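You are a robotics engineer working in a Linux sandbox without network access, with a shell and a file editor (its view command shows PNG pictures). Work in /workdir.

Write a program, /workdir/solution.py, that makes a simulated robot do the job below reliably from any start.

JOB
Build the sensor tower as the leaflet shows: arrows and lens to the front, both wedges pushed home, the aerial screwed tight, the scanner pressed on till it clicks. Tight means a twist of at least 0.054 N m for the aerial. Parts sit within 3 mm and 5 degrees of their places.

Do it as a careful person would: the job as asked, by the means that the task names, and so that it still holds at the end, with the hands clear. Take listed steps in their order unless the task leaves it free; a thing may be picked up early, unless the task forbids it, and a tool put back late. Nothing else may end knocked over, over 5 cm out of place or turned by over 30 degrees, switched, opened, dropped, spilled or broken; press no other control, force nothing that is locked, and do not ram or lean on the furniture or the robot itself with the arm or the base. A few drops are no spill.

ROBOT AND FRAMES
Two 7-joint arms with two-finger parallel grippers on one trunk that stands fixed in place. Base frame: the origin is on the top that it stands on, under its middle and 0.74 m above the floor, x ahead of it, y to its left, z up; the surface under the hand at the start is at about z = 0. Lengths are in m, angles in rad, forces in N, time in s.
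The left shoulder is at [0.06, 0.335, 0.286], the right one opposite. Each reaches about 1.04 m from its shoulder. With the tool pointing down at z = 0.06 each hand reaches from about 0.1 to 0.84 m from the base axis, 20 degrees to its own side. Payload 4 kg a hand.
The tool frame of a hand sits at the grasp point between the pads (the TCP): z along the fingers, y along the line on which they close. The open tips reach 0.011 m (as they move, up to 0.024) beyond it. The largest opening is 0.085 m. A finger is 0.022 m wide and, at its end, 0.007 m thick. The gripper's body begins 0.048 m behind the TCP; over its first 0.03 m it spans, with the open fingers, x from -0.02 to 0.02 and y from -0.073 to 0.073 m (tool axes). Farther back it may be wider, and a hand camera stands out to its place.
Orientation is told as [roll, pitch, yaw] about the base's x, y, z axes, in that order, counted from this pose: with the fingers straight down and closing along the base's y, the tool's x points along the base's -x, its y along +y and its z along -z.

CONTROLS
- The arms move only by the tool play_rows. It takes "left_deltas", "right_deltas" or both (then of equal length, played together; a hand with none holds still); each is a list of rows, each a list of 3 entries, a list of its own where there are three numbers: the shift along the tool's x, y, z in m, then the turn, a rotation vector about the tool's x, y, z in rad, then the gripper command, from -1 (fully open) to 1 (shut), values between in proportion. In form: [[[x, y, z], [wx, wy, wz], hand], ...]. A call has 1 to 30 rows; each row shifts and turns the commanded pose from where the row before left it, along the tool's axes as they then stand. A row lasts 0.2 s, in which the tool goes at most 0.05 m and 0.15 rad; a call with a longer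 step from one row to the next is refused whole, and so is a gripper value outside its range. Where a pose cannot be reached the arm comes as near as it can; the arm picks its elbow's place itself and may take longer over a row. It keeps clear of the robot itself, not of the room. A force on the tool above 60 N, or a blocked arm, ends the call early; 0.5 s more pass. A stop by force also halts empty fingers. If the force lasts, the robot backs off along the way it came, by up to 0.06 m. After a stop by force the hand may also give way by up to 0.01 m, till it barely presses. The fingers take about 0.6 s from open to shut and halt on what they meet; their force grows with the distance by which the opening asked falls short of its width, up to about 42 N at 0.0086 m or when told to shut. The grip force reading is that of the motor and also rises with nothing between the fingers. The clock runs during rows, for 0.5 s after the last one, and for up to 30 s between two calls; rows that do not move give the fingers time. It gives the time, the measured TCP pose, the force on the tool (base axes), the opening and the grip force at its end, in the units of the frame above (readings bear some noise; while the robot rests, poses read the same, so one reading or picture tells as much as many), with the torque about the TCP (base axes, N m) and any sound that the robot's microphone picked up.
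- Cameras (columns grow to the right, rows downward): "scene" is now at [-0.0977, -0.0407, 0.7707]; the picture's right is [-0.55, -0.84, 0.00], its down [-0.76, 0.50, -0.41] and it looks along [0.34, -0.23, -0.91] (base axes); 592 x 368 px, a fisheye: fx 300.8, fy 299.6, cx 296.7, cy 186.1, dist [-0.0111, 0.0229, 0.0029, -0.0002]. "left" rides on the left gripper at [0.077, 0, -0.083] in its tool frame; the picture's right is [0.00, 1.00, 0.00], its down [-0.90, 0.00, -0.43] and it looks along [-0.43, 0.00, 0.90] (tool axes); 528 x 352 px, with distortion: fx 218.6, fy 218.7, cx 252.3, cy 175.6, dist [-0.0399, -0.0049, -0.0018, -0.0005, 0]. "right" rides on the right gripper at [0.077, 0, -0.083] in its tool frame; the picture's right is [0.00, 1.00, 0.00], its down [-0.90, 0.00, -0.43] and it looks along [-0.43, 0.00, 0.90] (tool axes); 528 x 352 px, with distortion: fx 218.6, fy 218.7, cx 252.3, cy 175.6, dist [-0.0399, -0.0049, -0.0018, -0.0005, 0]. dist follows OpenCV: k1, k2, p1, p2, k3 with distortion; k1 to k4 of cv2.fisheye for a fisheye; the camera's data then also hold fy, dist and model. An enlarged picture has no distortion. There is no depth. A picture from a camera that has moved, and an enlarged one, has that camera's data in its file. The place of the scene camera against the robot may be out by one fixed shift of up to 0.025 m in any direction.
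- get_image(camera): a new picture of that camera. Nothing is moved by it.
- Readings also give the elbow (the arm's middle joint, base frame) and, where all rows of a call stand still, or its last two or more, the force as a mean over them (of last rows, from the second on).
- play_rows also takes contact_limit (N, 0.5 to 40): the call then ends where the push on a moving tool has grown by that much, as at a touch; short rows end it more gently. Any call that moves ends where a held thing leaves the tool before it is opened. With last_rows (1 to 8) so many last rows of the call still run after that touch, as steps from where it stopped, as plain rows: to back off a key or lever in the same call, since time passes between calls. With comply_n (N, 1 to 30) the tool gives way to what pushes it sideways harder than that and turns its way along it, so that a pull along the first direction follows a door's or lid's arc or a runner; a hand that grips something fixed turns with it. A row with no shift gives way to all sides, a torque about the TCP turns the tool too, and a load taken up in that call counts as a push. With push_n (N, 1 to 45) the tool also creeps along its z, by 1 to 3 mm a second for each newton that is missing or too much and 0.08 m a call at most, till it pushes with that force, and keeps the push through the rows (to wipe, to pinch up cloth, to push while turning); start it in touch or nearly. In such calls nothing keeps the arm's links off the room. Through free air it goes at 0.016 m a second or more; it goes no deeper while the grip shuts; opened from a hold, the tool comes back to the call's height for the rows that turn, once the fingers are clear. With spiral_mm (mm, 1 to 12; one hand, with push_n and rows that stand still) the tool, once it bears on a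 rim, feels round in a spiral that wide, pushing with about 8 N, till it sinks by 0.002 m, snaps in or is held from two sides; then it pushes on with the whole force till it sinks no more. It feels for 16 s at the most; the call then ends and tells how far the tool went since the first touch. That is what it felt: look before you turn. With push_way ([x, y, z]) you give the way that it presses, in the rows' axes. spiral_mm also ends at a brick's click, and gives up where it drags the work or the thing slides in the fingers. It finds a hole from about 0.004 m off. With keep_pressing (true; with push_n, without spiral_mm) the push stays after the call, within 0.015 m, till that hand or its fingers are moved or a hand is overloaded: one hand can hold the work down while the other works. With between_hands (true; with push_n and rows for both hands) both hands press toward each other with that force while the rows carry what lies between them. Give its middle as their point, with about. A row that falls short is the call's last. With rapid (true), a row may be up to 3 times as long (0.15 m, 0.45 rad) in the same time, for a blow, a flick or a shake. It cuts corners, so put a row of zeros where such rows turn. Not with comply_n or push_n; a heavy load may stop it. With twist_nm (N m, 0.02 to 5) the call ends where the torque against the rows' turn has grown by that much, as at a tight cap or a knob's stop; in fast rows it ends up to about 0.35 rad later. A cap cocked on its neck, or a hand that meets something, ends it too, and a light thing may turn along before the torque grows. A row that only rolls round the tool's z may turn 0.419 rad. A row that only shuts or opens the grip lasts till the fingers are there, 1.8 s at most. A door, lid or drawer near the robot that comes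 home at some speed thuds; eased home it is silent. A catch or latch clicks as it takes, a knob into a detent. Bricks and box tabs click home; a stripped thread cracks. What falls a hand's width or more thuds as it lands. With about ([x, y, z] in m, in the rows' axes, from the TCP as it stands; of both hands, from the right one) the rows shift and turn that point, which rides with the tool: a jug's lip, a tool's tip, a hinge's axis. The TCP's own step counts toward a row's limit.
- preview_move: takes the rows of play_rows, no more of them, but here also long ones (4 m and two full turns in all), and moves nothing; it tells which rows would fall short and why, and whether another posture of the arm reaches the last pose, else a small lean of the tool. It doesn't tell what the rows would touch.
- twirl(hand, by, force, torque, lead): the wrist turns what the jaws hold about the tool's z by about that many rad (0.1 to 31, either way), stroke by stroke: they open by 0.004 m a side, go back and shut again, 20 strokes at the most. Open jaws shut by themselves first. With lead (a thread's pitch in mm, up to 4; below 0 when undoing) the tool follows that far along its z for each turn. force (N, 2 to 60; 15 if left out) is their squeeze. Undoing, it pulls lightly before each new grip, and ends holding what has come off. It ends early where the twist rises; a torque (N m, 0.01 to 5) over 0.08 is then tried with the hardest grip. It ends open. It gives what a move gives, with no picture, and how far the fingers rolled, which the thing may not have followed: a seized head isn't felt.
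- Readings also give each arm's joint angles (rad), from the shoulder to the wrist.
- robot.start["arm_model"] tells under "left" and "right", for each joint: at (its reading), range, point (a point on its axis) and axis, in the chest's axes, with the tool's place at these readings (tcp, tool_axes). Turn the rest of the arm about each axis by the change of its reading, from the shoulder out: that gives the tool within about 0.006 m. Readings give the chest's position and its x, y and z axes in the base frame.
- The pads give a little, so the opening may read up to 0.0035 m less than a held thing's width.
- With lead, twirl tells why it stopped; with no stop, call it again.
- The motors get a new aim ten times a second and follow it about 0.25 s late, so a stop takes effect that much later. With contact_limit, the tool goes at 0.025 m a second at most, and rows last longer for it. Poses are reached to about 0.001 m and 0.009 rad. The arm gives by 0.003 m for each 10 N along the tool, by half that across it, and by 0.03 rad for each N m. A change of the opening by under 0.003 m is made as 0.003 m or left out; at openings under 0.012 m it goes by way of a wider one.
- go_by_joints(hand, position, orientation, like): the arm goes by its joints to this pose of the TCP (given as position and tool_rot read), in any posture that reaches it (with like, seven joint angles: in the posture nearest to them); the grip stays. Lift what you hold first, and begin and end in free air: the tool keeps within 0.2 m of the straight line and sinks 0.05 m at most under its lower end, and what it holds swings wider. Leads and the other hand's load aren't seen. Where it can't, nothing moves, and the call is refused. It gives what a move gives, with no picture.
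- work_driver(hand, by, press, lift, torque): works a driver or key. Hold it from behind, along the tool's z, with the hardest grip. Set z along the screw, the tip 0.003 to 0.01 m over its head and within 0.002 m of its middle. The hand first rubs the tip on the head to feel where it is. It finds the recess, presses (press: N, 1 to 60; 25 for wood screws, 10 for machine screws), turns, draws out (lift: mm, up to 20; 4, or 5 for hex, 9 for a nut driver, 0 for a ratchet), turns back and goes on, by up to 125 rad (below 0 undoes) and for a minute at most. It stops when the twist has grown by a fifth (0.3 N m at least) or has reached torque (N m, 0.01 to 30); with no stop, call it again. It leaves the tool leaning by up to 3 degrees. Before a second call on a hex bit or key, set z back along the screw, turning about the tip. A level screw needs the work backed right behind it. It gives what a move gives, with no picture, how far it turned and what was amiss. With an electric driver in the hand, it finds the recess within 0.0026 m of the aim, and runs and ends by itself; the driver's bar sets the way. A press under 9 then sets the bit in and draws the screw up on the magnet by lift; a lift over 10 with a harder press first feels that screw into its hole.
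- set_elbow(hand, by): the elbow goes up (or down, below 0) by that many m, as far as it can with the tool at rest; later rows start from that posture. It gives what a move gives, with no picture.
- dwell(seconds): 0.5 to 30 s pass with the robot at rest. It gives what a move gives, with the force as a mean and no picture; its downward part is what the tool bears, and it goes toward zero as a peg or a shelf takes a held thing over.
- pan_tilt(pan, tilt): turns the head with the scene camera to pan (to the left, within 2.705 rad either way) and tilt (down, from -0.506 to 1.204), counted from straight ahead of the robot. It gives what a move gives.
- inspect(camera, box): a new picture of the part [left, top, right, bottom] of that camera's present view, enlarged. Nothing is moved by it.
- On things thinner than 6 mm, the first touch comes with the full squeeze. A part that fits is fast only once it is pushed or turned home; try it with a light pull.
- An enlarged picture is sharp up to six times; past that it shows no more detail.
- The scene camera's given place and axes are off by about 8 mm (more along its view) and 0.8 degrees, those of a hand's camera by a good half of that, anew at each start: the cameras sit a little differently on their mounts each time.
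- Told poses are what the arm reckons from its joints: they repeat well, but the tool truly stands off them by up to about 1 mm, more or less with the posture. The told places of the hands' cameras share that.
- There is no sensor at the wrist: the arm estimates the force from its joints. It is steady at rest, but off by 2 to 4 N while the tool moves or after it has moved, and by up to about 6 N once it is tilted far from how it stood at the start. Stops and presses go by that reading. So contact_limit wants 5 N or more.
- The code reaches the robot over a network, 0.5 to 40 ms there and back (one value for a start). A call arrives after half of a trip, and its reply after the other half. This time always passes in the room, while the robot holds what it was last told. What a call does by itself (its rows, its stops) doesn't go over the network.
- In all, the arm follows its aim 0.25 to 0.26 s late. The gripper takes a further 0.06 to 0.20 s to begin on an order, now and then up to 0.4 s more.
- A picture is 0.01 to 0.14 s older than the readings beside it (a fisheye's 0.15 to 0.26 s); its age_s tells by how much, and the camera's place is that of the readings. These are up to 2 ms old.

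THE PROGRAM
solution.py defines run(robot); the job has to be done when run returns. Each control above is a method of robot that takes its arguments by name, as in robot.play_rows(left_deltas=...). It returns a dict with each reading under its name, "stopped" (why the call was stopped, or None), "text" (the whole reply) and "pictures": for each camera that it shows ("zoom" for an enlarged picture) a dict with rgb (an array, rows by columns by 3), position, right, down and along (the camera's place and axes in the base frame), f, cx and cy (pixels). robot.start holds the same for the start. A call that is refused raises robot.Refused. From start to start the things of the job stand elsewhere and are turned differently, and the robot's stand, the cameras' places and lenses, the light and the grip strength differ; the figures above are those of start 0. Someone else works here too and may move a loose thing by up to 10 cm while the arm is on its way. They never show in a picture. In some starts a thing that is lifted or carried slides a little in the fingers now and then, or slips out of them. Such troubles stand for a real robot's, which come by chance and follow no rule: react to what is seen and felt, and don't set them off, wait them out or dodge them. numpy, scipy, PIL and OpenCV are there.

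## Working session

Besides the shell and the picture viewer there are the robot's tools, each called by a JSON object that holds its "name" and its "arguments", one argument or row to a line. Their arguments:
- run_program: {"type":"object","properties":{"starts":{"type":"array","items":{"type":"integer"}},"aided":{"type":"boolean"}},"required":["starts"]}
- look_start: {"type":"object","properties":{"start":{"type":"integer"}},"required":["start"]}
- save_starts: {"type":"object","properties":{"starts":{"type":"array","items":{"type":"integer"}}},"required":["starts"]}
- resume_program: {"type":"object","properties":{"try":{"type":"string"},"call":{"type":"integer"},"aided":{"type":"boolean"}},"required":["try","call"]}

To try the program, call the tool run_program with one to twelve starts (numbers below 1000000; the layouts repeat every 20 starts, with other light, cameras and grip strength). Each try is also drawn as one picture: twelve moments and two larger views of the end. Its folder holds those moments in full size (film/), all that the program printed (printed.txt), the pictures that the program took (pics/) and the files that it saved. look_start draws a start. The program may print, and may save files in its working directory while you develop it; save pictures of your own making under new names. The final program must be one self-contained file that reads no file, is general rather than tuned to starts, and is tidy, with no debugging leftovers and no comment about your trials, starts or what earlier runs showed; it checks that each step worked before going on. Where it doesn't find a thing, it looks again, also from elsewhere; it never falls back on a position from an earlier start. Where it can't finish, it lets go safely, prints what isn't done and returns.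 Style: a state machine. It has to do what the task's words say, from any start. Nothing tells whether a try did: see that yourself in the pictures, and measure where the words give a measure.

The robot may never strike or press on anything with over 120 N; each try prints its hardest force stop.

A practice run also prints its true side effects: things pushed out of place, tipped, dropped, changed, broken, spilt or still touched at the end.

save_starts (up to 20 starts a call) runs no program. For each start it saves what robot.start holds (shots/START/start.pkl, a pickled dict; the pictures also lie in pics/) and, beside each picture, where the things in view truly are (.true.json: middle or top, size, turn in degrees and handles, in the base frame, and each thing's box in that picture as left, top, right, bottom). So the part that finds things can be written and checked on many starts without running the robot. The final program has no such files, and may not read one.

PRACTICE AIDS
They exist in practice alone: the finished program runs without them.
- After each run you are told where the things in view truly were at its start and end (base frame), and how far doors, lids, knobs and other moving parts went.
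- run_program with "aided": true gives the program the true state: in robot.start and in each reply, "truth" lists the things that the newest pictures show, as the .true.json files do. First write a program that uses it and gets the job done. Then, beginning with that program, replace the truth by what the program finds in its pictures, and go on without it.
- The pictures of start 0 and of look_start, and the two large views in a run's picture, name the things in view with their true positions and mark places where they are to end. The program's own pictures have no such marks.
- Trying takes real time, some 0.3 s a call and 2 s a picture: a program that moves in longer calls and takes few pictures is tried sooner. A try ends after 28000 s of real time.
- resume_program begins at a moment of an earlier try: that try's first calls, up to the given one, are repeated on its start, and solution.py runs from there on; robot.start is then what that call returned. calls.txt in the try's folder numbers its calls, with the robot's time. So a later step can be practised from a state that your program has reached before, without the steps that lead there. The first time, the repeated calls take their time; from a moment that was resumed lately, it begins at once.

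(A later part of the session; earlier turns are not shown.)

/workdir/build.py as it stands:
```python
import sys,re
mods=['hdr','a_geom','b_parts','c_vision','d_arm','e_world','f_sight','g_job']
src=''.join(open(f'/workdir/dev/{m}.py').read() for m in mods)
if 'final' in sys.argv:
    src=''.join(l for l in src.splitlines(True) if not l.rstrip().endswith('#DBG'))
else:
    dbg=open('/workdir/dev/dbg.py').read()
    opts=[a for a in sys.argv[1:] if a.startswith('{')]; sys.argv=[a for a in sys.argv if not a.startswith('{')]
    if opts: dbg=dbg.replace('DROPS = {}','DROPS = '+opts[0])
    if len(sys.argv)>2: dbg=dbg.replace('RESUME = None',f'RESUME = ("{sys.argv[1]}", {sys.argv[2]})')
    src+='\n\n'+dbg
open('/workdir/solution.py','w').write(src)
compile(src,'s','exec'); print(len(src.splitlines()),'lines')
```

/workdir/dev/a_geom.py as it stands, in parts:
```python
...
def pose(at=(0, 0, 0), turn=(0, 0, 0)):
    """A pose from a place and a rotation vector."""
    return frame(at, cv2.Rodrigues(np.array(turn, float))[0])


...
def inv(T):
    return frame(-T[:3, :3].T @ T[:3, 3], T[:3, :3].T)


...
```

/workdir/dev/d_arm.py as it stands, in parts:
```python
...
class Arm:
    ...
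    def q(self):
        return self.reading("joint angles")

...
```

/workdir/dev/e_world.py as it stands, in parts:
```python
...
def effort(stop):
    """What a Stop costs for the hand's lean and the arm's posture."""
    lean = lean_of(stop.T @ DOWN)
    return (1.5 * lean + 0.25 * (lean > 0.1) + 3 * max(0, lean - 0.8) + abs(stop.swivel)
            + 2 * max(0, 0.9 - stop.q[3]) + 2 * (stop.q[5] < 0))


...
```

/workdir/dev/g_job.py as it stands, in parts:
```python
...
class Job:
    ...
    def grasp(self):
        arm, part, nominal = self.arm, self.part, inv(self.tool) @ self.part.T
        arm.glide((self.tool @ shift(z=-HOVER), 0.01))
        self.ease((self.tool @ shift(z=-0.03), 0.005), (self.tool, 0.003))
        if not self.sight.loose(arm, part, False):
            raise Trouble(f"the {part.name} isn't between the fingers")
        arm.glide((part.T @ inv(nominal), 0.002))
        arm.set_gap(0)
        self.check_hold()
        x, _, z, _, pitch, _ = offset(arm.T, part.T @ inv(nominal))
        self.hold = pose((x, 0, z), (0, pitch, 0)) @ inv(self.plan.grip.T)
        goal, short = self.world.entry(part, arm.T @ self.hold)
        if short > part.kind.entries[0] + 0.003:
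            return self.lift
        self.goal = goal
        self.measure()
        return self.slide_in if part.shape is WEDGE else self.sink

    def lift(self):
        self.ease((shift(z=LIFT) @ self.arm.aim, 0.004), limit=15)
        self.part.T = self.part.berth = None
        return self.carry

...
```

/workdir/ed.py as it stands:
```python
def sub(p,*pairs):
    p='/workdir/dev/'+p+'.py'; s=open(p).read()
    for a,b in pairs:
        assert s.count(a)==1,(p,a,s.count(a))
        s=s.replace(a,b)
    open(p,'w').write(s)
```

```bash
cd /workdir && cat dev/f_sight.py dev/dbg.py
```

```text
# ---------------------------------------------------------------- finding things
# A score is the likeness of the colours plus the support of the edges, 2 at best.

LIKELY, SURE = 0.9, 1.25


def corners_of(items, margin=0.0):
    return np.vstack([apply(T, shape.corners + margin * np.sign(shape.corners - shape.middle)) for shape, T in items])


def square(x, y, half, low=0.0, high=0.03):
    return np.array([(x + a, y + b, z) for a in (-half, half) for b in (-half, half) for z in (low, high)])


def fit_standing(view, items, T, reach, hiders, play=1.0):
    """Fits the items of a frame that stands on the table near T."""
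    shape, first = items[0]
    centre = shift(*apply(T @ first, shape.middle)[:2])
    slack = [reach, reach, play * 0.5 * MM, play * 0.003, play * 0.003, min(0.3, 2 * reach / shape.radius)]
    found = fit([view], placed(items, inv(centre) @ T), centre, slack, reach, hiders)
    return found._replace(T=found.T @ inv(centre) @ T)


def refit(view, items, T, reach, hiders):
    """The score and the pose of a frame with these items that stands near T."""
    found = fit_standing(view, items, T, reach, hiders)
    return found.support + view.likeness(placed(items, found.T), hiders), found.T


def best(scored):
    return max(scored, key=lambda pair: pair[0], default=(0.0, None))


def marked(view, shape, T, hiders):
    """How well the mark that tells a shape's way round shows at T, from -0.5 to 0.5; 0 if it can't be seen."""
    if shape not in MARKS or len(view.edges([(MARKS[shape], T)], [*hiders, (shape, T)])[0]) < 8:
        return 0.0
    return fit([view], [(MARKS[shape], HERE)], T, [0.3 * MM] * 3 + [1e-5] * 3, MM, hiders).support - 0.5


def right_way_round(view, items, T, hiders):
    """Fits the items near T, also turned about, and keeps the way round that suits best."""
    shape, first = items[0]
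    centre = shift(*apply(T @ first, shape.middle))
    yaws = (0, 90, 180, 270) if shape in (CAMERA, BASE) else (0, 180)
    found = [refit(view, items, centre @ turn(z=yaw * DEG) @ inv(centre) @ T, 0.007, hiders) for yaw in yaws]
    marks = [marked(view, shape, P @ first, hiders) for _, P in found]
    note("   round", [round(s, 2) for s, _ in found], np.round(marks, 2))  #DBG
    marks[0] += 0.15
    return best((score + mark, (score, P)) for (score, P), mark in zip(found, marks))[1]


class Sight:
    """Keeps the world's poses up to date from the cameras."""

    def __init__(self, link, world):
        self.link, self.world = link, world
        self.head, self.mount = None, HERE

    def scene(self, points):
        view = self.link.enlarge("scene", self.head @ self.mount, self.mount, points)
        view.robot = [item for arm in self.world.arms for item in hand_at(arm.T, arm.gap)] + [(STANDS, HERE)]
        return view

    def overview(self):
        """The whole table from the head, then closer pictures that cover it."""
        squares = [(0.28, 0, 0.48)] + [(x, y, 0.2) for x in (0.07, 0.38) for y in (-0.33, 0, 0.33)]
        return [self.scene(square(*each)) for each in squares]

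    # ---- from the head

    def room(self):
        """Finds the table and the leaflet on it."""
        self.link.call("pan_tilt", pan=0.0, tilt=1.204)
        self.head = self.link.enlarge("scene", HERE, HERE, None).told
        views, hiders = [self.scene(square(0.3, 0, 0.5))], [(COLUMN, HERE)]
        table = strongest(fit(views, [(TABLE, HERE)], shift(x, y), [0.05] * 2 + [0.01] * 4, 0.05, hiders)
                          for x in (0.15, 0.21, 0.27, 0.33) for y in (-0.12, -0.04, 0.04, 0.12))
        leaflet = strongest(fit(views, [(LEAFLET, HERE)], flat(table.T[0, 3] + x, y, 0, -90 * DEG),
                                [0.03, 0.03, 0.005, 0.005, 0.005, 0.04], 0.04, hiders)
                            for x in (0.24, 0.28) for y in np.arange(-0.24, 0.25, 0.04))
        note("room", P6(table.T), round(table.support, 2), P6(leaflet.T), round(leaflet.support, 2))  #DBG
        self.world.table, self.world.leaflet = shift(*table.T[:2, 3]), levelled(leaflet.T)

    def seek(self, views, items, others, yaws=range(0, 360, 10)):
        """The pose on the table at which the items suit any of these pictures best, or None."""
        shape, found = items[0][0], []
        for view in views:
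            for guess in view.guesses(items, yaws, self.world.on_table, view.covered(others)):
                score, T = refit(view, items, guess, max(0.005, shape.radius / 8), others)
                if view.shows(corners_of(placed(items[:1], T))).mean() > 0.7:
                    found.append((score, T))
        score, T = best(found)
        note("   seek", name_of(shape), sorted([round(s, 2) for s, _ in found])[::-1][:5], T is not None and P6(T))  #DBG
        return T if score > LIKELY else None

    def still_there(self, views, items, T, others):
        if T is None:
            return False
        views = [view for view in views if view.shows(corners_of(placed(items, T))).all()]
        score, seen = best(refit(view, items, T, 0.005, others) for view in views[:2])
        note("   still", name_of(items[0][0]), round(score, 2), seen is not None and O6(T, seen))  #DBG
        return score > SURE and apart(T, seen)[0] < 0.005

    def tower(self, views):
        """Finds the base, with what is built on it, anywhere in these pictures."""
        world = self.world
        if not self.still_there(views, world.tower(), world.base, world.around()):
            others = [(COLUMN, HERE), (LEAFLET, world.leaflet)]
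            T = self.seek(views, world.tower(), others)
            if T is None:
                raise Trouble("the base isn't in sight")
            view = self.scene(corners_of([(BASE, T)], 0.02))
            world.base = levelled(right_way_round(view, world.tower(), T, others)[1])

    def survey(self):
        """Checks that the base, the holder and the loose parts are where they were, and looks for them if not."""
        world, views = self.world, self.overview()
        self.tower(views[:1])
        others = [(COLUMN, HERE), (LEAFLET, world.leaflet), *placed(world.tower(), world.base)]
        if not self.still_there(views, world.stock(), world.holder, others):
            T = self.seek(views[:1], world.stock(), others)
            if T is not None:
                view = self.scene(corners_of(placed(world.stock(), T), 0.02))
                world.set_holder(right_way_round(view, world.stock(), T, others)[1])
        return views

    def loose_parts(self, views):
        world = self.world
        parts = [part for part in world.parts if part.berth is None and part.spot is None and not part.leads]
        for part in parts:
            if not self.still_there(views[::-1], [(part.shape, HERE)], part.T, world.things(part)):
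                part.T = None
        for part in sorted(parts, key=lambda part: -part.shape.radius):
            if part.T is None:
                part.T = self.seek(views[int(part.shape.radius < 0.05):], [(part.shape, HERE)], world.things(part),
                                   [0] if part.kind.round else range(0, 360, 12))

    # ---- how the cameras sit

    def calibrate_hand(self, arm, seen):
        """Finds how the camera sits on the hand, and the base's true place, from fits of the base."""
        def misfit(x):
            mount, base = pose(x[:3], x[3:6]), flat(x[6], x[7], 0, x[8])
            rows = [x[:6] / np.repeat([0.003, 0.006], 3)]
            for view, found in seen:
                spread = np.linalg.inv(found.weight + np.eye(6)) + np.diag(np.repeat([0.5 * MM, 0.002], 3) ** 2)
                error = offset(base, view.told @ mount @ inv(view.T) @ found.T)
                rows.append(np.linalg.solve(np.linalg.cholesky(spread), error))
            return np.concatenate(rows)

        base = self.world.base
        x = least_squares(misfit, np.r_[np.zeros(6), base[:2, 3], yaw_of(base)], x_scale=0.001).x
        arm.mount, self.world.base = pose(x[:3], x[3:6]), flat(x[6], x[7], 0, x[8])
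        note("mount", arm.name, P6(arm.mount), P6(self.world.base), np.round(misfit(x), 1))  #DBG

    def calibrate_head(self):
        """Corrects the scene camera's place by the base, whose true place the hands have told."""
        world = self.world
        view = self.scene(corners_of([(BASE, world.base)], 0.04))
        found = strongest(fit([view], world.tower(), shift(x, y) @ world.base, [0.03, 0.03, 0.03, 0.01, 0.01, 0.03],
                              0.015, [(COLUMN, HERE)]) for x in (-0.02, 0, 0.02) for y in (-0.02, 0, 0.02))
        self.mount = inv(self.head) @ world.base @ inv(found.T) @ view.T
        note("head", P6(self.mount), round(found.support, 2))  #DBG

    # ---- from a hand

    def loose(self, arm, part, first):
        """Measures a loose part; true if it is about where it was thought to be."""
        world, items, upright = self.world, [(part.shape, HERE)], lean_of(part.T) < 0.1
        view = arm.look(corners_of([(part.shape, part.T)], 0.02))
        if part.berth is not None and first:
            score, T = refit(view, world.stock(), world.holder, 0.008, [])
            note("   holder", round(score, 2), O6(world.holder, T))  #DBG
            if score < LIKELY:
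                return False
            world.set_holder(T)
        hiders = world.things(part)
        if first and upright and len(part.kind.turns) == 1:
            score, T = right_way_round(view, items, part.T, hiders)
            score *= marked(view, part.shape, T, hiders) > -0.2
        else:
            score, T = refit(view, items, part.T, 0.007 if first and part.berth is None else 0.003, hiders)
        if part.kind.round and upright:
            T = frame(T[:3, 3], part.T[:3, :3])
        note("   loose", round(score, 2), O6(part.T, T), P6(T))  #DBG
        if score > LIKELY:
            part.T = T
        return score > LIKELY

    def held(self, arm, part, hold, grip):
        """The pose of the held part in the hand, or None. It counts as slid from `hold` only if that is clear."""
        view = arm.look(corners_of([(part.shape, arm.T @ hold)], 0.006))
        hiders, down = self.world.things(part), -view.tool[2, :3]
        pivot = view.tool @ pose(apply(inv(grip.T), grip.touch), (0, math.atan2(down[0], down[2]), 0))
        items = [(part.shape, inv(pivot) @ view.tool @ hold)]
        trace_held(view, arm, part, hold, apply(inv(grip.T), grip.touch), hiders)  #DBG

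        def attempt(fall, pitch, play):
            slack = np.array([play[0], 1.5, play[1], 0.7, play[2], 3 if part.shape is ROOF else 0.4])
            start = pivot @ pose((0, 0, fall * MM), (0, pitch * DEG, 0))
            near = fit([view], items, start, slack * np.repeat([MM, DEG], 3), 0.003, hiders)
            return fit([view], items, near.T, np.array([30, 10, 30, 0.1, 30, 1]) * 1e-7, MM, hiders)

        kept = attempt(0, 0, (0.15, 0.15, 0.15))
        slid = strongest(attempt(fall, 0, (0.3, 2, 0.15)) for fall in range(-3, 19, 3))
        found = slid if abs(offset(pivot, slid.T)[2]) > 1.5 * MM and slid.support > kept.support + 0.04 else kept
        enough = max(kept.support, slid.support) + (0.25 if part.shape is WEDGE else 0.13)
        note("      guess", round(kept.support, 2), round(slid.support, 2), O6(pivot, slid.T))  #DBG
        if enough < 0.97:
            turned = strongest(attempt(fall, pitch, (2, 3, 5)) for fall in (0, 5, 10) for pitch in range(-28, 29, 7))
            note("      turned", round(turned.support, 2), O6(pivot, turned.T))  #DBG
            found = turned if turned.support > enough else found
        note("   held", round(found.support, 2), O6(pivot, found.T))  #DBG
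        return inv(view.tool) @ found.T @ items[0][1] if found.support > 0.45 else None

    def follow_base(self, view, hiders, skip=None):
        """Renews the base's pose by this picture; true if the tower is about where it was."""
        world = self.world
        for reach in (0.005, 0.015):
            found = fit_standing(view, world.tower(skip=skip), levelled(world.base), reach, hiders)
            note("   tower", round(found.support, 2), O6(world.base, found.T))  #DBG
            if found.support > 0.68:
                world.base = found.T
                return True
        return False

    def view_tower(self, arm):
        world = self.world
        view = arm.look(corners_of(placed(world.tower(), world.base), 0.005))
        self.follow_base(view, world.around())
        return view

    def mates(self, arm, part, hold):
        """Measures the tower; gives the base's pose going by the things that take the part, or None."""
        world = self.world
        view = arm.look(corners_of(placed(world.tower(None if part.shape is ROOF else part.mates), world.base), 0.008))
        hiders = [(part.shape, view.tool @ hold), *world.around(part)]
        if not self.follow_base(view, hiders, part):
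            return None
        T = world.base
        if part.mates == ["base"]:
            return T
        mates, centre = world.tower(part.mates), shift(*part.seat[:3, 3])
        hiders += placed([item for item in world.tower(skip=part) if not any(item[1] is P for _, P in mates)], T)
        slack = [MM, MM, 0.3 * MM, 0.2 * DEG, 0.2 * DEG, DEG]
        found = fit([view], placed(mates, inv(centre)), T @ centre, slack, 0.002, hiders)
        note("   mates", round(found.support, 2), O6(T @ centre, found.T))  #DBG
        return found.T @ inv(centre)

    def weigh(self, views, part, T, play, tilt=1.0):
        """Fits the part, within `play` of T, to all these pictures at once; gives the score and the pose."""
        shape, hiders = part.shape, self.world.things(part)
        centre, swing = shift(*apply(T, shape.middle)), play / shape.radius
        items = [(shape, inv(centre) @ T)]
        centre = fit(views, items, centre, [play] * 3 + [tilt * swing] * 2 + [swing], 1.5 * play, hiders).T
        scores = []
        for view in views:
            own = fit([view], items, centre, [0.4 * MM] * 3 + [0.4 * MM / shape.radius] * 3, MM, hiders)
            likeness = view.likeness(placed(items, own.T), hiders, band=False)
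            mark = marked(view, shape, own.T @ items[0][1], hiders)
            scores.append(1.5 * own.support + 0.5 * likeness + 0.5 * mark)
        T = centre @ items[0][1]
        sunk = clearance(bare(apply(T, shape.wire)), [(ROOM, self.world.table), *hiders]) < -0.005
        return np.mean(sorted(scores)[-2:]) - sunk, T

    def sits(self, views, part):
        """Whether these pictures show a built-in part in its place."""
        score, T = self.weigh(views, part, self.world.base @ part.spot, 0.002)
        note("   sits", part.name, round(score, 2), O6(self.world.base @ part.spot, T))  #DBG
        return score > LIKELY and self.world.in_place(part, T, 0.004)

    def hunt(self, views, part, centre, reach):
        """The pose of a part that lies anyhow near the centre, or on its way into the tower; None if it isn't seen."""
        world, shape = self.world, part.shape
        guesses = [(T, shape.radius / 8) for T in Heap(views, shape, world.things(part)).guesses(centre, reach)]
        seat = world.base @ part.seat
        if np.linalg.norm((apply(seat, shape.middle) - centre)[:2]) < reach + 0.02:
            guesses += [(seat @ shift(*-back * part.kind.way), 0.002)
                        for back in np.arange(0, part.kind.entries[0] + 0.005, 0.004)]
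        found = [self.weigh(views, part, T, play) for T, play in guesses]
        note("   hunt", np.round(sorted([s for s, _ in found])[::-1][:8], 2), len(found))  #DBG
        score, T = best(found)
        if T is not None:
            axes = np.vstack([T[:3, :3].T, -T[:3, :3].T])
            middle = shift(*apply(T, shape.middle))
            level = middle @ pose(turn=np.cross(axes[axes[:, 2].argmax()], UP)) @ inv(middle) @ T
            finer = [self.weigh(views, part, T, 0.002), self.weigh(views, part, level, 0.002, 0.01)]
            note("   finer", [(round(s, 2), P6(P)) for s, P in finer])  #DBG
            score, T = finer[int(finer[1][0] > finer[0][0] - 0.05)]
        if score < SURE:
            return None
        if part.kind.round:
            z = T[:3, 2]
            y = unit(np.cross(UP, z) if abs(z[2]) < 0.99 else np.cross(z, (1, 0, 0)))
            T = frame(T[:3, 3], np.c_[np.cross(y, z), y, z])
        return T
def draw(view, items, hiders=(), scale=2, gain=1.5):
    im = np.uint8(np.clip(255 * (view.rgb[..., ::-1] / 255) ** (1 / gain), 0, 255))
    im = cv2.resize(im, None, fx=scale, fy=scale, interpolation=cv2.INTER_CUBIC)
    if items:
        point,_,_,rim = view.edges(items, hiders, 5)
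        for (u, v), r in zip(view.project(point), rim):
            cv2.circle(im, (int(((u + .5) * scale - .5) * 16), int(((v + .5) * scale - .5) * 16)), 14, (0, 255, 0) if r else (0, 0, 255), -1, cv2.LINE_AA, 4)
    return im
def tile(ims,cols,fx=1,out='m.png'):
    h=max(i.shape[0] for i in ims); w=max(i.shape[1] for i in ims)
    ims=[cv2.copyMakeBorder(i,0,h-i.shape[0],0,w-i.shape[1],0) for i in ims]; ims+=[ims[0]*0]*(-len(ims)%cols)
    cv2.imwrite(out,cv2.resize(np.vstack([np.hstack(ims[i:i+cols]) for i in range(0,len(ims),cols)]),None,fx=fx,fy=fx,interpolation=cv2.INTER_AREA))
def P6(T): return np.round(np.r_[T[:3,3]*1e3,Rotation.from_matrix(T[:3,:3]).as_euler('xyz',degrees=True)],1)
def O6(A,B):
    o=offset(A,B); return np.round(np.r_[o[:3]*1e3,o[3:]/DEG],2)
np.set_printoptions(suppress=True,precision=2,linewidth=170)
import pickle, os, time
_LOG = []; _HELD = []; _VIEWS = []; _FITS = []; _STATES = []; _CALLS = [0]
_NAMES = {id(v): k for k, v in list(globals().items()) if isinstance(v, Shape)}
_NAMES.update({id(v): 'MARKS[%s]' % _NAMES[id(k)] for k, v in MARKS.items()})
_fingers = fingers
def fingers(gap_mm):
    s = _fingers(gap_mm); _NAMES[id(s)] = 'fingers(%d)' % gap_mm; return s
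def name_of(shape): return _NAMES.get(id(shape), '?')
def note(*a):
    line = ' '.join(str(x) for x in a).replace('np.float64', '').replace('np.float32', '')
    if _LOG is not None and os.environ.get('OFFLINE'): print(line)
    else: open('notes.txt', 'a').write(line + '\n')
def trace_call(link, control, args):
    _CALLS[0] += 1; r = link.reply
    h = args.get('hand') or ('left' if 'left_deltas' in args else 'right')
    rows = args.get(h + '_deltas')
    extra = {k: v for k, v in args.items() if k not in ('hand', 'position', 'orientation', 'like') and 'deltas' not in k}
    known = ('t:', 'left_', 'right_', 'chest', 'head pan', 'truth', 'left joints', 'right joints')
    other = [l[:110] for l in r['text'].split('\n') if not l.startswith(known)]
    keys = [(k, r[k]) for k in r if not k.startswith(('left_', 'right_', 'chest', 'head pan', 'truth', 'text', 'pictures', 'stopped', 'left joints', 'right joints')) and k != 't']
    note(f"      #{_CALLS[0]} t={r['t']} {control} {h} {len(rows) if rows else ''} {extra or ''} p={np.round(np.array(r[h+'_position'])*1e3,1)} F={r[h+'_ft_force']} gap={r[h+'_finger_gap']} gf={r[h+'_grip_force']}", other or '', keys or '', list(r.get('pictures', {})) or '')
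def trace_view(link, camera, view, reply):
    _CALLS[0] += 1; view.number = _CALLS[0]
    _VIEWS.append(dict(n=view.number, camera=camera, told=view.told, T=view.T, f=view.f, centre=view.centre, rgb=np.uint8(view.rgb), truth=reply.get("truth"), read={k: v for k, v in link.reply.items() if k not in ('pictures', 'text', 'arm_model')}))
    note(f"      #{_CALLS[0]} view {camera} f={view.f:.0f}")
_fit = fit
def fit(views, items, start, slack, reach, hiders=()):
    found = _fit(views, items, start, slack, reach, hiders)
    nm = lambda its: [(name_of(s), T) for s, T in its]
    if len(views) == 1 and len(_FITS) < 6000: _FITS.append(dict(n=getattr(views[0], 'number', 0), items=nm(items), start=start, slack=slack, reach=reach, hiders=nm([*hiders, *views[0].robot]), T=found.T, support=found.support))
    return found
_HUNTS = []
def trace_heap(found): note('   heap', np.round(sorted([s for s, _ in found])[::-1][:40:4], 2))
_hunt = Sight.hunt
def _traced_hunt(self, views, part, centre, reach):
    global _FITS
    nm = lambda its: [(name_of(s), T) for s, T in its]
    keep, _FITS = _FITS, []
    T = _hunt(self, views, part, centre, reach); _FITS = keep
    _HUNTS.append(dict(views=[v.number for v in views], robot=[nm(v.robot) for v in views], name=part.name, centre=centre, reach=reach, things=nm(self.world.things(part)), base=self.world.base, T=T))
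    truth = [v for v in _VIEWS if v['n'] == views[0].number and v['truth']]
    if truth: note('   found', T is not None and np.round(apply(T, part.shape.middle) * 1e3), T is not None and round(lean_of(T) / DEG), 'truth', [(t['centre'], t['tilt']) for t in truth[0]['truth'] if part.name.split()[-1] in t['name'] and 'holder' not in t['name']])
    return T
Sight.hunt = _traced_hunt
DROPS = {}
def _induce(job, where):
    """test aid: lets the part fall at a chance moment"""
    plan = getattr(job, '_drops', None)
    if plan is None:
        rng = job._rng = np.random.default_rng(int(abs(job.world.base[0, 3]) * 1e4) + DROPS.get('seed', 0))
        plan = job._drops = {p.name: rng.choice(DROPS.get('where', ['lift', 'carry', 'carry', 'lower', 'lower'])) for p in job.world.parts if rng.random() < DROPS.get(p.name.split()[-1], DROPS.get('p', 0))}
        note('drop plan', plan)
    if plan.get(job.part.name) != where: return
    del plan[job.part.name]; rng, arm = job._rng, job.arm
    if where == 'lift': job.ease((shift(z=rng.uniform(0.015, 0.05)) @ arm.aim, 0.004), limit=15)
    if where == 'carry':
        load = [(job.part.shape, job.hold)]
        path = [arm.q] + job.world.route(arm, job.world.posture(arm, job.goal.over @ inv(job.hold), job.plan.place.swivel), arm.gap, job.part, load)
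        L = np.array([np.abs(b - a)[:4].max() for a, b in zip(path, path[1:])]); k = rng.choice(len(L), p=L / L.sum())
        for q in path[1:k + 1] + [path[k] + (path[k + 1] - path[k]) * rng.uniform(0.1, 1)]: job.swing(arm, q)
    if where == 'lower':
        job.measure(); P = line(job.goal.over, job.goal.near, 0.001); job.ease((P[rng.integers(len(P))] @ inv(job.hold), 0.005))
    arm.set_gap(job.plan.grip.width + 0.012); arm.stand(3); arm.set_gap(0)
    raise Trouble(f'INDUCED drop of the {job.part.name} in {where}')
def _mislead(job, where):
    """test aid: acts as if the base or the holder had been moved"""
    w, rng = job.world, job._rng
    def free(T, shape, others):
        return clearance(bare(apply(T, shape.wire)), [o for o in others if o[0] is not TABLE]) > 0.005
    if where == 'carry' and job.part.name in DROPS.get('base', ()) and not getattr(job.part, '_m', 0):
        job.part._m = 1
        for _ in range(200):
            a = rng.uniform(0, 6.3); d = rng.uniform(0.02, 0.1)
            T = shift(d * math.cos(a), d * math.sin(a)) @ w.base @ turn(z=rng.normal(0, 0.1))
            if free(T, BASE, w.around(job.part)) and w.posture(job.arm, T @ inv(w.base) @ job.goal.over @ inv(job.hold)) is not None:
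                note('!! MISLED base', O6(w.base, T)); w.base = T; job.goal = w.seat(job.part, job.goal.turn, T); break
def _wrap(name):
    plain = getattr(Job, name)
    def state(self):
        if DROPS: _induce(self, name); _mislead(self, name)
        return plain(self)
    state.__name__ = name; setattr(Job, name, state)
for _n in ('lift', 'carry', 'lower'): _wrap(_n)
def _snapshot(job):
    w = job.world
    return dict(calls=_CALLS[0], world={k: getattr(w, k) for k in ('table', 'leaflet', 'holder', 'base')},
                parts=[{k: v for k, v in vars(p).items() if k not in ('kind', 'shape', 'seat', 'mates', 'doubts')} for p in w.parts],
                arms=[dict(aim=a.aim, mount=a.mount, grip=a.grip, lens=a.lens) for a in job.arms], arm=job.arm and job.arm.name,
                sight=dict(head=job.sight.head, mount=job.sight.mount))
def trace_state(job, state):
    note(f"== {state.__name__} {job.part and job.part.name} call {_CALLS[0]} t={job.link.reply['t']}")
    if state.__name__ == 'choose': _STATES.append(_snapshot(job))
def resumed(job):
    if not RESUME: return None
    s = [s for s in pickle.load(open(f'/workdir/runs/{RESUME[0]}/dbg.pkl', 'rb'))['states'] if s['calls'] == RESUME[1]][-1]
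    vars(job.world).update(s['world']); vars(job.sight).update(s['sight']); _CALLS[0] = s['calls']
    for p, d in zip(job.world.parts, s['parts']): vars(p).update(d)
    for a, d in zip(job.arms, s['arms']): vars(a).update(d)
    job.arm = {a.name: a for a in job.arms}.get(s['arm'])
    return job.choose
def trace_held(view, arm, part, hold, touch, hiders):
    _HELD.append(dict(n=view.number, name=part.name, tool=view.tool, gap=arm.gap, hold=hold, touch=touch, hiders=[(name_of(s), T) for s, T in hiders + view.robot]))
def trace_trouble(job, trouble):
    if not isinstance(trouble, Trouble):
        import traceback; note(traceback.format_exc())
    try:
        t = job.link.robot.start.get('truth') is not None and job.link.robot.get_image(camera='scene')['truth']
        if t:
            _CALLS[0] += 1
            for x in (t['things'] if isinstance(t, dict) else t):
                if job.part is None or job.part.name.split()[-1] in x['name'] or 'base' in x['name']: note('      truth', x['name'], x['centre'], x['yaw'], x['tilt'], x['foot_top_z'])
    except Exception as e: note('truth failed', e)
RESUME = None
_run = run
def run(robot):
    first = dict(robot.start)
    if RESUME:
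        first = pickle.load(open(f'/workdir/runs/{RESUME[0]}/dbg.pkl', 'rb'))['start']
        for k in ('arm_model', 'pictures'): robot.start[k] = first[k]
    t = time.process_time()
    try: _run(robot)
    finally:
        pickle.dump(dict(views=_VIEWS, fits=_FITS, states=_STATES, held=_HELD, hunts=_HUNTS, start=first), open('dbg.pkl', 'wb'))
        print('calls', _CALLS[0], 'cpu %.0f' % (time.process_time() - t))
```

```bash
cd /workdir && python - <<'E'
exec(open('ed.py').read())
sub('g_job',("""        self.hold = pose((x, 0, z), (0, pitch, 0)) @ inv(self.plan.grip.T)
""","""        self.hold = pose((x, 0, z), (0, pitch, 0)) @ inv(self.plan.grip.T)
        part.T = part.berth = None
"""),("""        self.part.T = self.part.berth = None
        return self.carry""","""        return self.carry"""))
sub('e_world',("""            + 2 * max(0, 0.9 - stop.q[3]) + 2 * (stop.q[5] < 0))""","""            + 4 * max(0, abs(stop.q[0]) - 1.9) + 2 * max(0, 0.9 - stop.q[3]) + 2 * (stop.q[5] < 0))"""))
E
python build.py "{'p':0.2,'seed':3}"; cat dev/c_vision.py
```

```text
2236 lines


# ---------------------------------------------------------------- vision
# "Items" are lists of (shape, pose). "Hiders" are items that may stand in the way of the view.

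# Ranges of log(red/green), log(green/blue) and log(brightness), counted from those of the table top.
COLOURS = {
    "blue": ((-9, 0.1), (-9, -0.36), (-9, 9)),
    "red": ((0.14, 9), (-0.45, 0.08), (-9, 9)),
    "yellow": ((-0.2, 0.36), (0.4, 9), (-9, 9)),
    "cream": ((-0.15, 0.3), (-0.05, 9), (-0.9, 9)),
    "brass": ((0.05, 0.7), (0.22, 9), (-9, 9)),
    "orange": ((0.2, 9), (0.0, 9), (-9, 9)),
    "wood": ((0.09, 0.5), (0.08, 0.55), (-9, 9)),
    "black": ((-0.25, 0.2), (-0.42, 0.2), (-9, -0.65)),
    "white": ((-0.15, 0.12), (-0.3, 0.1), (-0.5, 9)),
    "grey": ((-0.12, 0.06), (-0.25, -0.035), (-0.7, 9)),
}
Fit = collections.namedtuple("Fit", "T weight support")


def placed(items, T):
    return [(shape, T @ P) for shape, P in items]


def hidden(points, eye, hiders):
    """Which points a hider keeps from the eye."""
    hit = np.zeros(len(points), bool)
    sight = points - eye
    for shape, T in hiders:
        to = apply(T, shape.middle) - eye
        along = np.clip(sight @ to / (sight * sight).sum(1), 0, 1)
        near = ~hit & (np.linalg.norm(sight * along[:, None] - to, axis=1) < shape.radius)
        if near.any():
            back = inv(T)
            hit[near] = shape.blocks(apply(back, points[near]), apply(back, eye))
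    return hit


class View:
    """An undistorted picture, the pose of its camera, and the robot's parts that may be in it."""

    def __init__(self, picture, mount=HERE):
        self.rgb = np.float32(picture["rgb"])
        axes = np.array([picture["right"], picture["down"], picture["along"]], float).T
        self.told = frame(picture["position"], Rotation.from_matrix(axes).as_matrix())
        self.f, self.centre = picture["f"], np.array([picture["cx"], picture["cy"]])
        self.size = np.array(self.rgb.shape[1::-1])
        self.T = self.told @ mount
        self.eye = self.T[:3, 3]
        self.maps, self.robot = {}, []

    def local(self, points):
        return (points - self.eye) @ self.T[:3, :3]

    def project(self, points):
        local = self.local(points)
        return self.centre + self.f * local[..., :2] / np.maximum(local[..., 2:], 1e-3)

    def shows(self, points):
        uv = self.project(points)
        return np.all((uv > 3) & (uv < self.size - 4), axis=-1)

    def cast(self, uv, height):
        """The points at this height that these pixels show."""
        rays = np.c_[(uv - self.centre) / self.f, np.ones(len(uv))] @ self.T[:3, :3].T
        return self.eye + rays * (height - self.eye[2]) / np.minimum(rays[:, 2:], -1e-3)

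    def scale(self, point):
        """The size of a pixel at this point."""
        return np.linalg.norm(point - self.eye) / self.f

    def tones(self):
        """Two hues and the brightness, counted from those of the table top nearby."""
        log = np.log(cv2.GaussianBlur(self.rgb, (0, 0), 1.0) + 4)
        tones = np.dstack([log[..., 0] - log[..., 1], log[..., 1] - log[..., 2], log.mean(2)])
        usual = np.float32([0.08, 0.15, 4.9])
        pale = tones[np.all(np.abs(tones - usual) < (0.2, 0.2, 0.7), axis=2)]
        pale = np.vstack([pale, np.tile(usual, (500, 1))])
        tones -= np.median(pale[pale[:, 2] >= np.median(pale[:, 2])], axis=0)
        small = tones[::8, ::8]
        bare = np.float32(np.all(np.abs(small) < (0.08, 0.07, 0.9), axis=2))
        total = cv2.GaussianBlur(np.dstack([small * bare[..., None], bare]), (0, 0), 7)
        return tones - cv2.resize(total[..., :3] / (total[..., 3:] + 0.02), tuple(self.size))

    def colour(self, name):
        """A map from -1 to 1 of where this colour is."""
        if name not in self.maps:
            low, high = np.float32(COLOURS[name]).T
            soft = np.float32([0.04, 0.02 if name == "grey" else 0.05, 0.15])
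            self.maps[name] = np.clip((np.minimum(self.tones - low, high - self.tones) / soft).min(2), -1, 1)
        return self.maps[name]

    def covered(self, items, colours=COLOURS):
        """A mask of the pixels taken up by the robot and by what has these colours in the items."""
        mask = np.zeros(self.rgb.shape[:2], np.uint8)
        prisms = [(prism, T) for shape, T in items for prism in shape.prisms if prism.colour in colours]
        for prism, T in prisms + [(prism, T) for shape, T in self.robot for prism in shape.prisms]:
            ends = [np.c_[prism.rings[0], np.full(len(prism.rings[0]), z)] for z in (prism.low, prism.high)]
            points = apply(T, np.vstack(ends) @ prism.axes.T)
            if self.local(points)[:, 2].min() > 0.005:
                cv2.fillConvexPoly(mask, cv2.convexHull(np.int32(self.project(points))), 1)
        return cv2.dilate(mask, np.ones((5, 5), np.uint8)) > 0

    def news(self, colour, known):
        """A map from -1 to 1 of how much each pixel speaks for a thing of this colour besides the known ones."""
        seen = self.colour(colour)
        seen = np.where(self.covered(known), np.maximum(seen, -0.5), seen)
        return np.float32(np.where(self.covered(known, (colour, "grey", "white")), np.minimum(seen, 0.1), seen))

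    def edges(self, items, hiders=(), spacing=6):
        """Points on the edges that show, the ways out of the things there, and which are on a silhouette."""
        found, hiders = [], [*hiders, *self.robot]
        for k, (shape, T) in enumerate(items):
            eye = apply(inv(T), self.eye)
            point, run, out, rim = shape.outline(spacing * self.scale(apply(T, shape.middle)), eye)
            point, run, out = apply(T, point), run @ T[:3, :3].T, out @ T[:3, :3].T
            sight = unit(self.eye - point)
            good = self.shows(point) & (np.abs((run * sight).sum(1)) < 0.96)
            good[good] = ~hidden((point + MM * sight)[good], self.eye, [*items[:k], *items[k + 1:], *hiders])
            found.append((point[good], run[good], out[good], rim[good]))
        return [np.concatenate(column) for column in zip(*found)]

    def steps(self, uv, normal, reach):
        """The places and weights of the four clearest steps of colour across each of these pixels."""
        across = np.arange(-reach - 3, reach + 4, 1.0)
        profile = 0
        for aside in (-3, -1.5, 0, 1.5, 3):
            at = np.float32((uv + aside * normal[:, ::-1] * (1, -1))[:, None] + across[:, None] * normal[:, None])
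            profile += cv2.remap(self.rgb, at[..., 0], at[..., 1], cv2.INTER_LINEAR, None, cv2.BORDER_REPLICATE) / 5
        slope = ndimage.gaussian_filter1d(profile, 1.0, axis=1, order=1)
        level = ndimage.gaussian_filter1d(profile, 2.0, axis=1)
        hue = np.cross(slope, unit(level + 10))
        size = np.sqrt((slope ** 2).sum(2) + 3 * (hue ** 2).sum(2))
        a, b, c = size[:, 2:-4], size[:, 3:-3], size[:, 4:-2]
        contrast = b / (level[:, 3:-3].mean(2) + 30)
        weight = np.where((b > a) & (b >= c), contrast ** 2 / (contrast ** 2 + 0.04 ** 2), 0)
        at = across[3:-3] + np.clip(0.5 * (a - c) / (a - 2 * b + c - 1e-9), -0.5, 0.5)
        best = np.argsort(-weight, axis=1)[:, :4]
        return np.take_along_axis(at, best, 1), np.take_along_axis(weight, best, 1)

    def pulls(self, items, T, span, hiders):
        """For each point on the edges of the items in the frame T: how it moves across its edge as the frame
        moves, the steps of colour near it, and whether it is on a silhouette."""
        point, run, _, rim = self.edges(placed(items, T), hiders)
        if len(point) < 4:
            return np.zeros((0, 6)), np.zeros((0, 4)), np.zeros((0, 4)), np.zeros(0)
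        uv, local = self.project(point), self.local(point)
        normal = unit(self.project(point + 1e-4 * run) - uv)[:, ::-1] * (1, -1)
        pull = np.c_[normal, -(normal * local[:, :2]).sum(1) / local[:, 2]] * self.f / local[:, 2:]
        pull = pull @ self.T[:3, :3].T @ T[:3, :3]
        return np.c_[pull, np.cross(apply(inv(T), point), pull)], *self.steps(uv, normal, span), rim

    def probes(self, items, hiders=()):
        """Groups of (colour, points, weight): the faces that show, and a band round the first item."""
        points, colours, hiders = [], [], [*hiders, *self.robot]
        for k, (shape, T) in enumerate(items):
            point, normal, colour = shape.skin
            eye = apply(inv(T), self.eye)
            good = (normal * unit(eye - point)).sum(1) > 0.25
            good &= (colour != "grey") | (normal @ T[2, :3] > 0.7)
            point, colour = (point + 0.02 * MM * normal)[good], colour[good]
            good = ~shape.blocks(point, eye)
            good &= ~hidden(apply(T, point), self.eye, [*items[:k], *items[k + 1:], *hiders])
            points.append(apply(T, point[good]))
            colours.append(colour[good])
        points, colours = np.vstack(points), np.concatenate(colours)
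        shape, T = items[0]
        groups = [(name, points[colours == name], 1.0 if name == shape.colour else 0.25)
                  for name in np.unique(colours) if np.sum(colours == name) >= 3]
        eye = apply(inv(T), self.eye)
        point, _, out, rim = shape.outline(shape.radius / 6, eye)
        band = (point + out * (2 * MM + shape.radius / 25))[rim]
        beyond = band + unit(band - eye) * 2 * shape.radius
        band = apply(T, band[~shape.blocks(beyond, eye)])
        return groups + [(shape.colour, band[~hidden(band, self.eye, [*items[1:], *hiders])], -0.7)]

    def rate(self, groups, shifts, mask=None):
        """How well the colours suit the probes, from -1 to 1, at each of these shifts."""
        total = np.zeros(len(shifts))
        for name, points, weight in groups:
            points = points[::1 + len(points) // 120]
            if len(points):
                uv = np.float32(self.project(points + shifts[:, None]))
                found = self.colour(name) if mask is None else np.where(mask, np.float32(0), self.colour(name))
                total += weight * cv2.remap(found, uv[..., 0], uv[..., 1], cv2.INTER_LINEAR).mean(1)
        return total / sum(abs(weight) for _, _, weight in groups)

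    def likeness(self, items, hiders=(), band=True):
        """How well the picture's colours suit the items where they stand, from -1 to 1."""
        groups = [(name, points[self.shows(points)], weight) for name, points, weight in self.probes(items, hiders)]
        groups = [group for group in groups if len(group[1]) >= 3 and (band or group[2] > 0)]
        return self.rate(groups, np.zeros((1, 3)))[0] if any(group[2] > 0 for group in groups) else 0.0

    def guesses(self, items, yaws, allowed, mask):
        """The likeliest poses of the items, standing on the table where that is allowed, by colour alone."""
        shape = items[0][0]
        marked = np.uint8((self.colour(shape.colour) > 0) & ~mask)
        marked = cv2.morphologyEx(marked, cv2.MORPH_OPEN, np.ones((3, 3), np.uint8))
        pitch = min(max(2.5 * MM, shape.radius / 12), 8 * MM)
        spots = self.cast(np.argwhere(marked)[:, ::-1], shape.middle[2])[:, :2]
        spots = np.unique(np.round(spots[allowed(spots)] / pitch), axis=0)
        rated = []
        for group in patches(spots, int(shape.radius / 2 / pitch), (0.25 * shape.radius / pitch) ** 2):
            shifts = np.c_[(group - group.mean(0)) * pitch, np.zeros(len(group))]
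            for yaw in yaws:
                T = flat(*group.mean(0) * pitch, 0, yaw * DEG) @ shift(*-shape.middle[:2])
                score = self.rate(self.probes(placed(items, T)), shifts, mask)
                rated.append((score.max(), shift(*shifts[score.argmax()]) @ T))
        return distinct(rated, 4, 0.1, shape.radius / 2, 25 * DEG)


def distinct(rated, count, least, distance, angle):
    """The best poses of these pairs of a score and a pose, each this far from the others."""
    chosen = []
    for score, T in sorted(rated, key=lambda pair: -pair[0]):
        if len(chosen) < count and score > least and all(np.any(np.array(apart(T, B)) > (distance, angle)) for B in chosen):
            chosen.append(T)
    return chosen


def fit(views, items, start, slack, reach, hiders=()):
    """Moves the items' common frame from `start` till their edges lie on those of the pictures.
    `slack` is how far it may be off in each of its six ways; `reach` how far off an edge is looked for."""
    T, slack = start, np.array(slack)
    pixels = max(4.0, reach / views[0].scale(apply(start @ items[0][1], items[0][0].middle)))
    for span in np.geomspace(pixels, 3, 2 + int(math.log2(pixels / 3))).round():
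        J, at, strength, rim = map(np.concatenate, zip(*(view.pulls(items, T, span, hiders) for view in views)))
        if len(J) < 8:
            return Fit(start, np.zeros((6, 6)), 0.0)
        prior, step = np.diag(slack ** -2.0), np.zeros(6)
        for spread in np.geomspace(span / 2, max(0.7, span / 6), 10):
            share = strength * np.exp(-0.5 * ((at - (J @ step)[:, None]) / spread) ** 2)
            total = share.sum(1)
            trust = 0.3 * total / (total + 0.3) * strength.max(1) / spread ** 2
            weight = J.T @ (J * trust[:, None])
            wish = J.T @ (trust * (share * at).sum(1) / (total + 1e-9))
            step = np.linalg.solve(weight + prior, wish - prior @ offset(start, T))
        T = moved(T, step)
    support = np.average(np.minimum(total / 0.4, 1), weights=(0.3 + rim) * np.linalg.norm(J * slack, axis=1))
    return Fit(T, weight, support)


def strongest(fits):
    return max(fits, key=lambda each: each.support)


def patches(cells, margin, least):
    """Splits grid cells into connected patches, each grown by a margin; small ones are left out."""
    if not len(cells):
        return []
    corner = cells.min(0) - margin - 1
    cells = np.int32(cells - corner)
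    grid = np.zeros(cells.max(0) + margin + 2, bool)
    grid[tuple(cells.T)] = True
    labels, count = ndimage.label(ndimage.binary_dilation(grid, iterations=margin))
    sizes = ndimage.sum_labels(grid, labels, range(1, count + 1))
    found = [np.argwhere(labels == k + 1) + corner for k in np.argsort(-sizes)[:8] if sizes[k] >= least]
    return [patch[::1 + len(patch) // 4000] for patch in found]


class Heap:
    """Tries a shape in all ways on top of the known things, to explain what else the pictures show."""

    PITCH, CELLS = 0.003, 600  # the grid of the known things' heights, centred on the robot
    FACES = [turn(x=angle * DEG) for angle in (0, 90, 180, 270)] + [turn(y=angle * DEG) for angle in (90, 270)]

    def __init__(self, views, shape, known):
        self.views, self.shape, self.chance = views, shape, np.random.default_rng(0)
        self.heights = np.zeros((self.CELLS, self.CELLS))
        points = np.vstack([apply(T, each.cloud) for each, T in known])
        np.maximum.at(self.heights, self.cells(points), points[:, 2])
        self.heights = ndimage.minimum_filter(self.heights, 3)
        skins = [(prism.colour, prism.skin(shape.radius / 6)) for prism in shape.prisms if prism.solid]
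        self.skins = {colour: np.vstack([skin for name, skin in skins if name == colour]) - np.r_[shape.middle, 0, 0, 0]
                      for colour, _ in skins}
        self.feet = np.vstack([shape.wire - shape.middle, *(skin[:, :3] for skin in self.skins.values())])
        self.maps = [{colour: view.news(colour, known) for colour in self.skins} for view in views]

    def cells(self, points):
        cells = np.clip(np.int32(points[..., :2] / self.PITCH + self.CELLS / 2), 0, self.CELLS - 1)
        return cells[..., 0], cells[..., 1]

    def lay(self, R, spots):
        """Lowers the shape, in each of these turns, over each of these spots; gives its middles and the scores."""
        middles = np.c_[spots, np.zeros(len(spots))]
        feet = self.feet @ R.transpose(0, 2, 1) + middles[:, None]
        middles[:, 2] = (self.heights[self.cells(feet)] - feet[..., 2]).max(1)
        score = np.zeros(len(R))
        for colour, skin in self.skins.items():
            points, normals = skin[:, :3] @ R.transpose(0, 2, 1) + middles[:, None], skin[:, 3:] @ R.transpose(0, 2, 1)
            telling = (normals[..., 2] > 0.5) | (colour != "grey")
            for view, maps in zip(self.views, self.maps):
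                uv = np.float32(view.project(points))
                facing = np.maximum((normals @ unit(view.eye - middles)[..., None])[..., 0], 0) * telling
                score += (facing * cv2.remap(maps[colour], uv[..., 0], uv[..., 1], cv2.INTER_LINEAR)).sum(1)
        return middles, 4 * score / len(self.views) / sum(map(len, self.skins.values()))

    def guesses(self, centre, reach):
        """The likeliest poses about this far from the centre, refined by trial from many first turns."""
        found, size = [], self.shape.radius
        for face, yaw in itertools.product(self.FACES, range(0, 360, 30)):
            R, spot, score = (turn(z=yaw * DEG) @ face)[:3, :3], np.array(centre[:2]), -np.inf
            steps = [(0.05, reach / 2, min(1000, 100 + int(20 * (reach / size) ** 2)))]
            steps += [(0.3 * part, 0.25 * size * part, 40) for part in np.geomspace(1, 0.06, 14)]
            for angle, distance, count in steps:
                turns = Rotation.from_rotvec(self.chance.normal(0, angle, (count, 3)) * self.chance.random((count, 1)))
                turns = turns.as_matrix() @ R
                middles, scores = self.lay(turns, spot + self.chance.normal(0, distance, (count, 2)))
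                k = scores.argmax()
                if scores[k] > score:
                    R, spot, score, middle = turns[k], middles[k, :2], scores[k], middles[k]
            found.append((score, frame(middle, R) @ shift(*-self.shape.middle)))
        trace_heap(found)  #DBG
        return distinct(found, 20, 0.03, size / 8, 10 * DEG)
```

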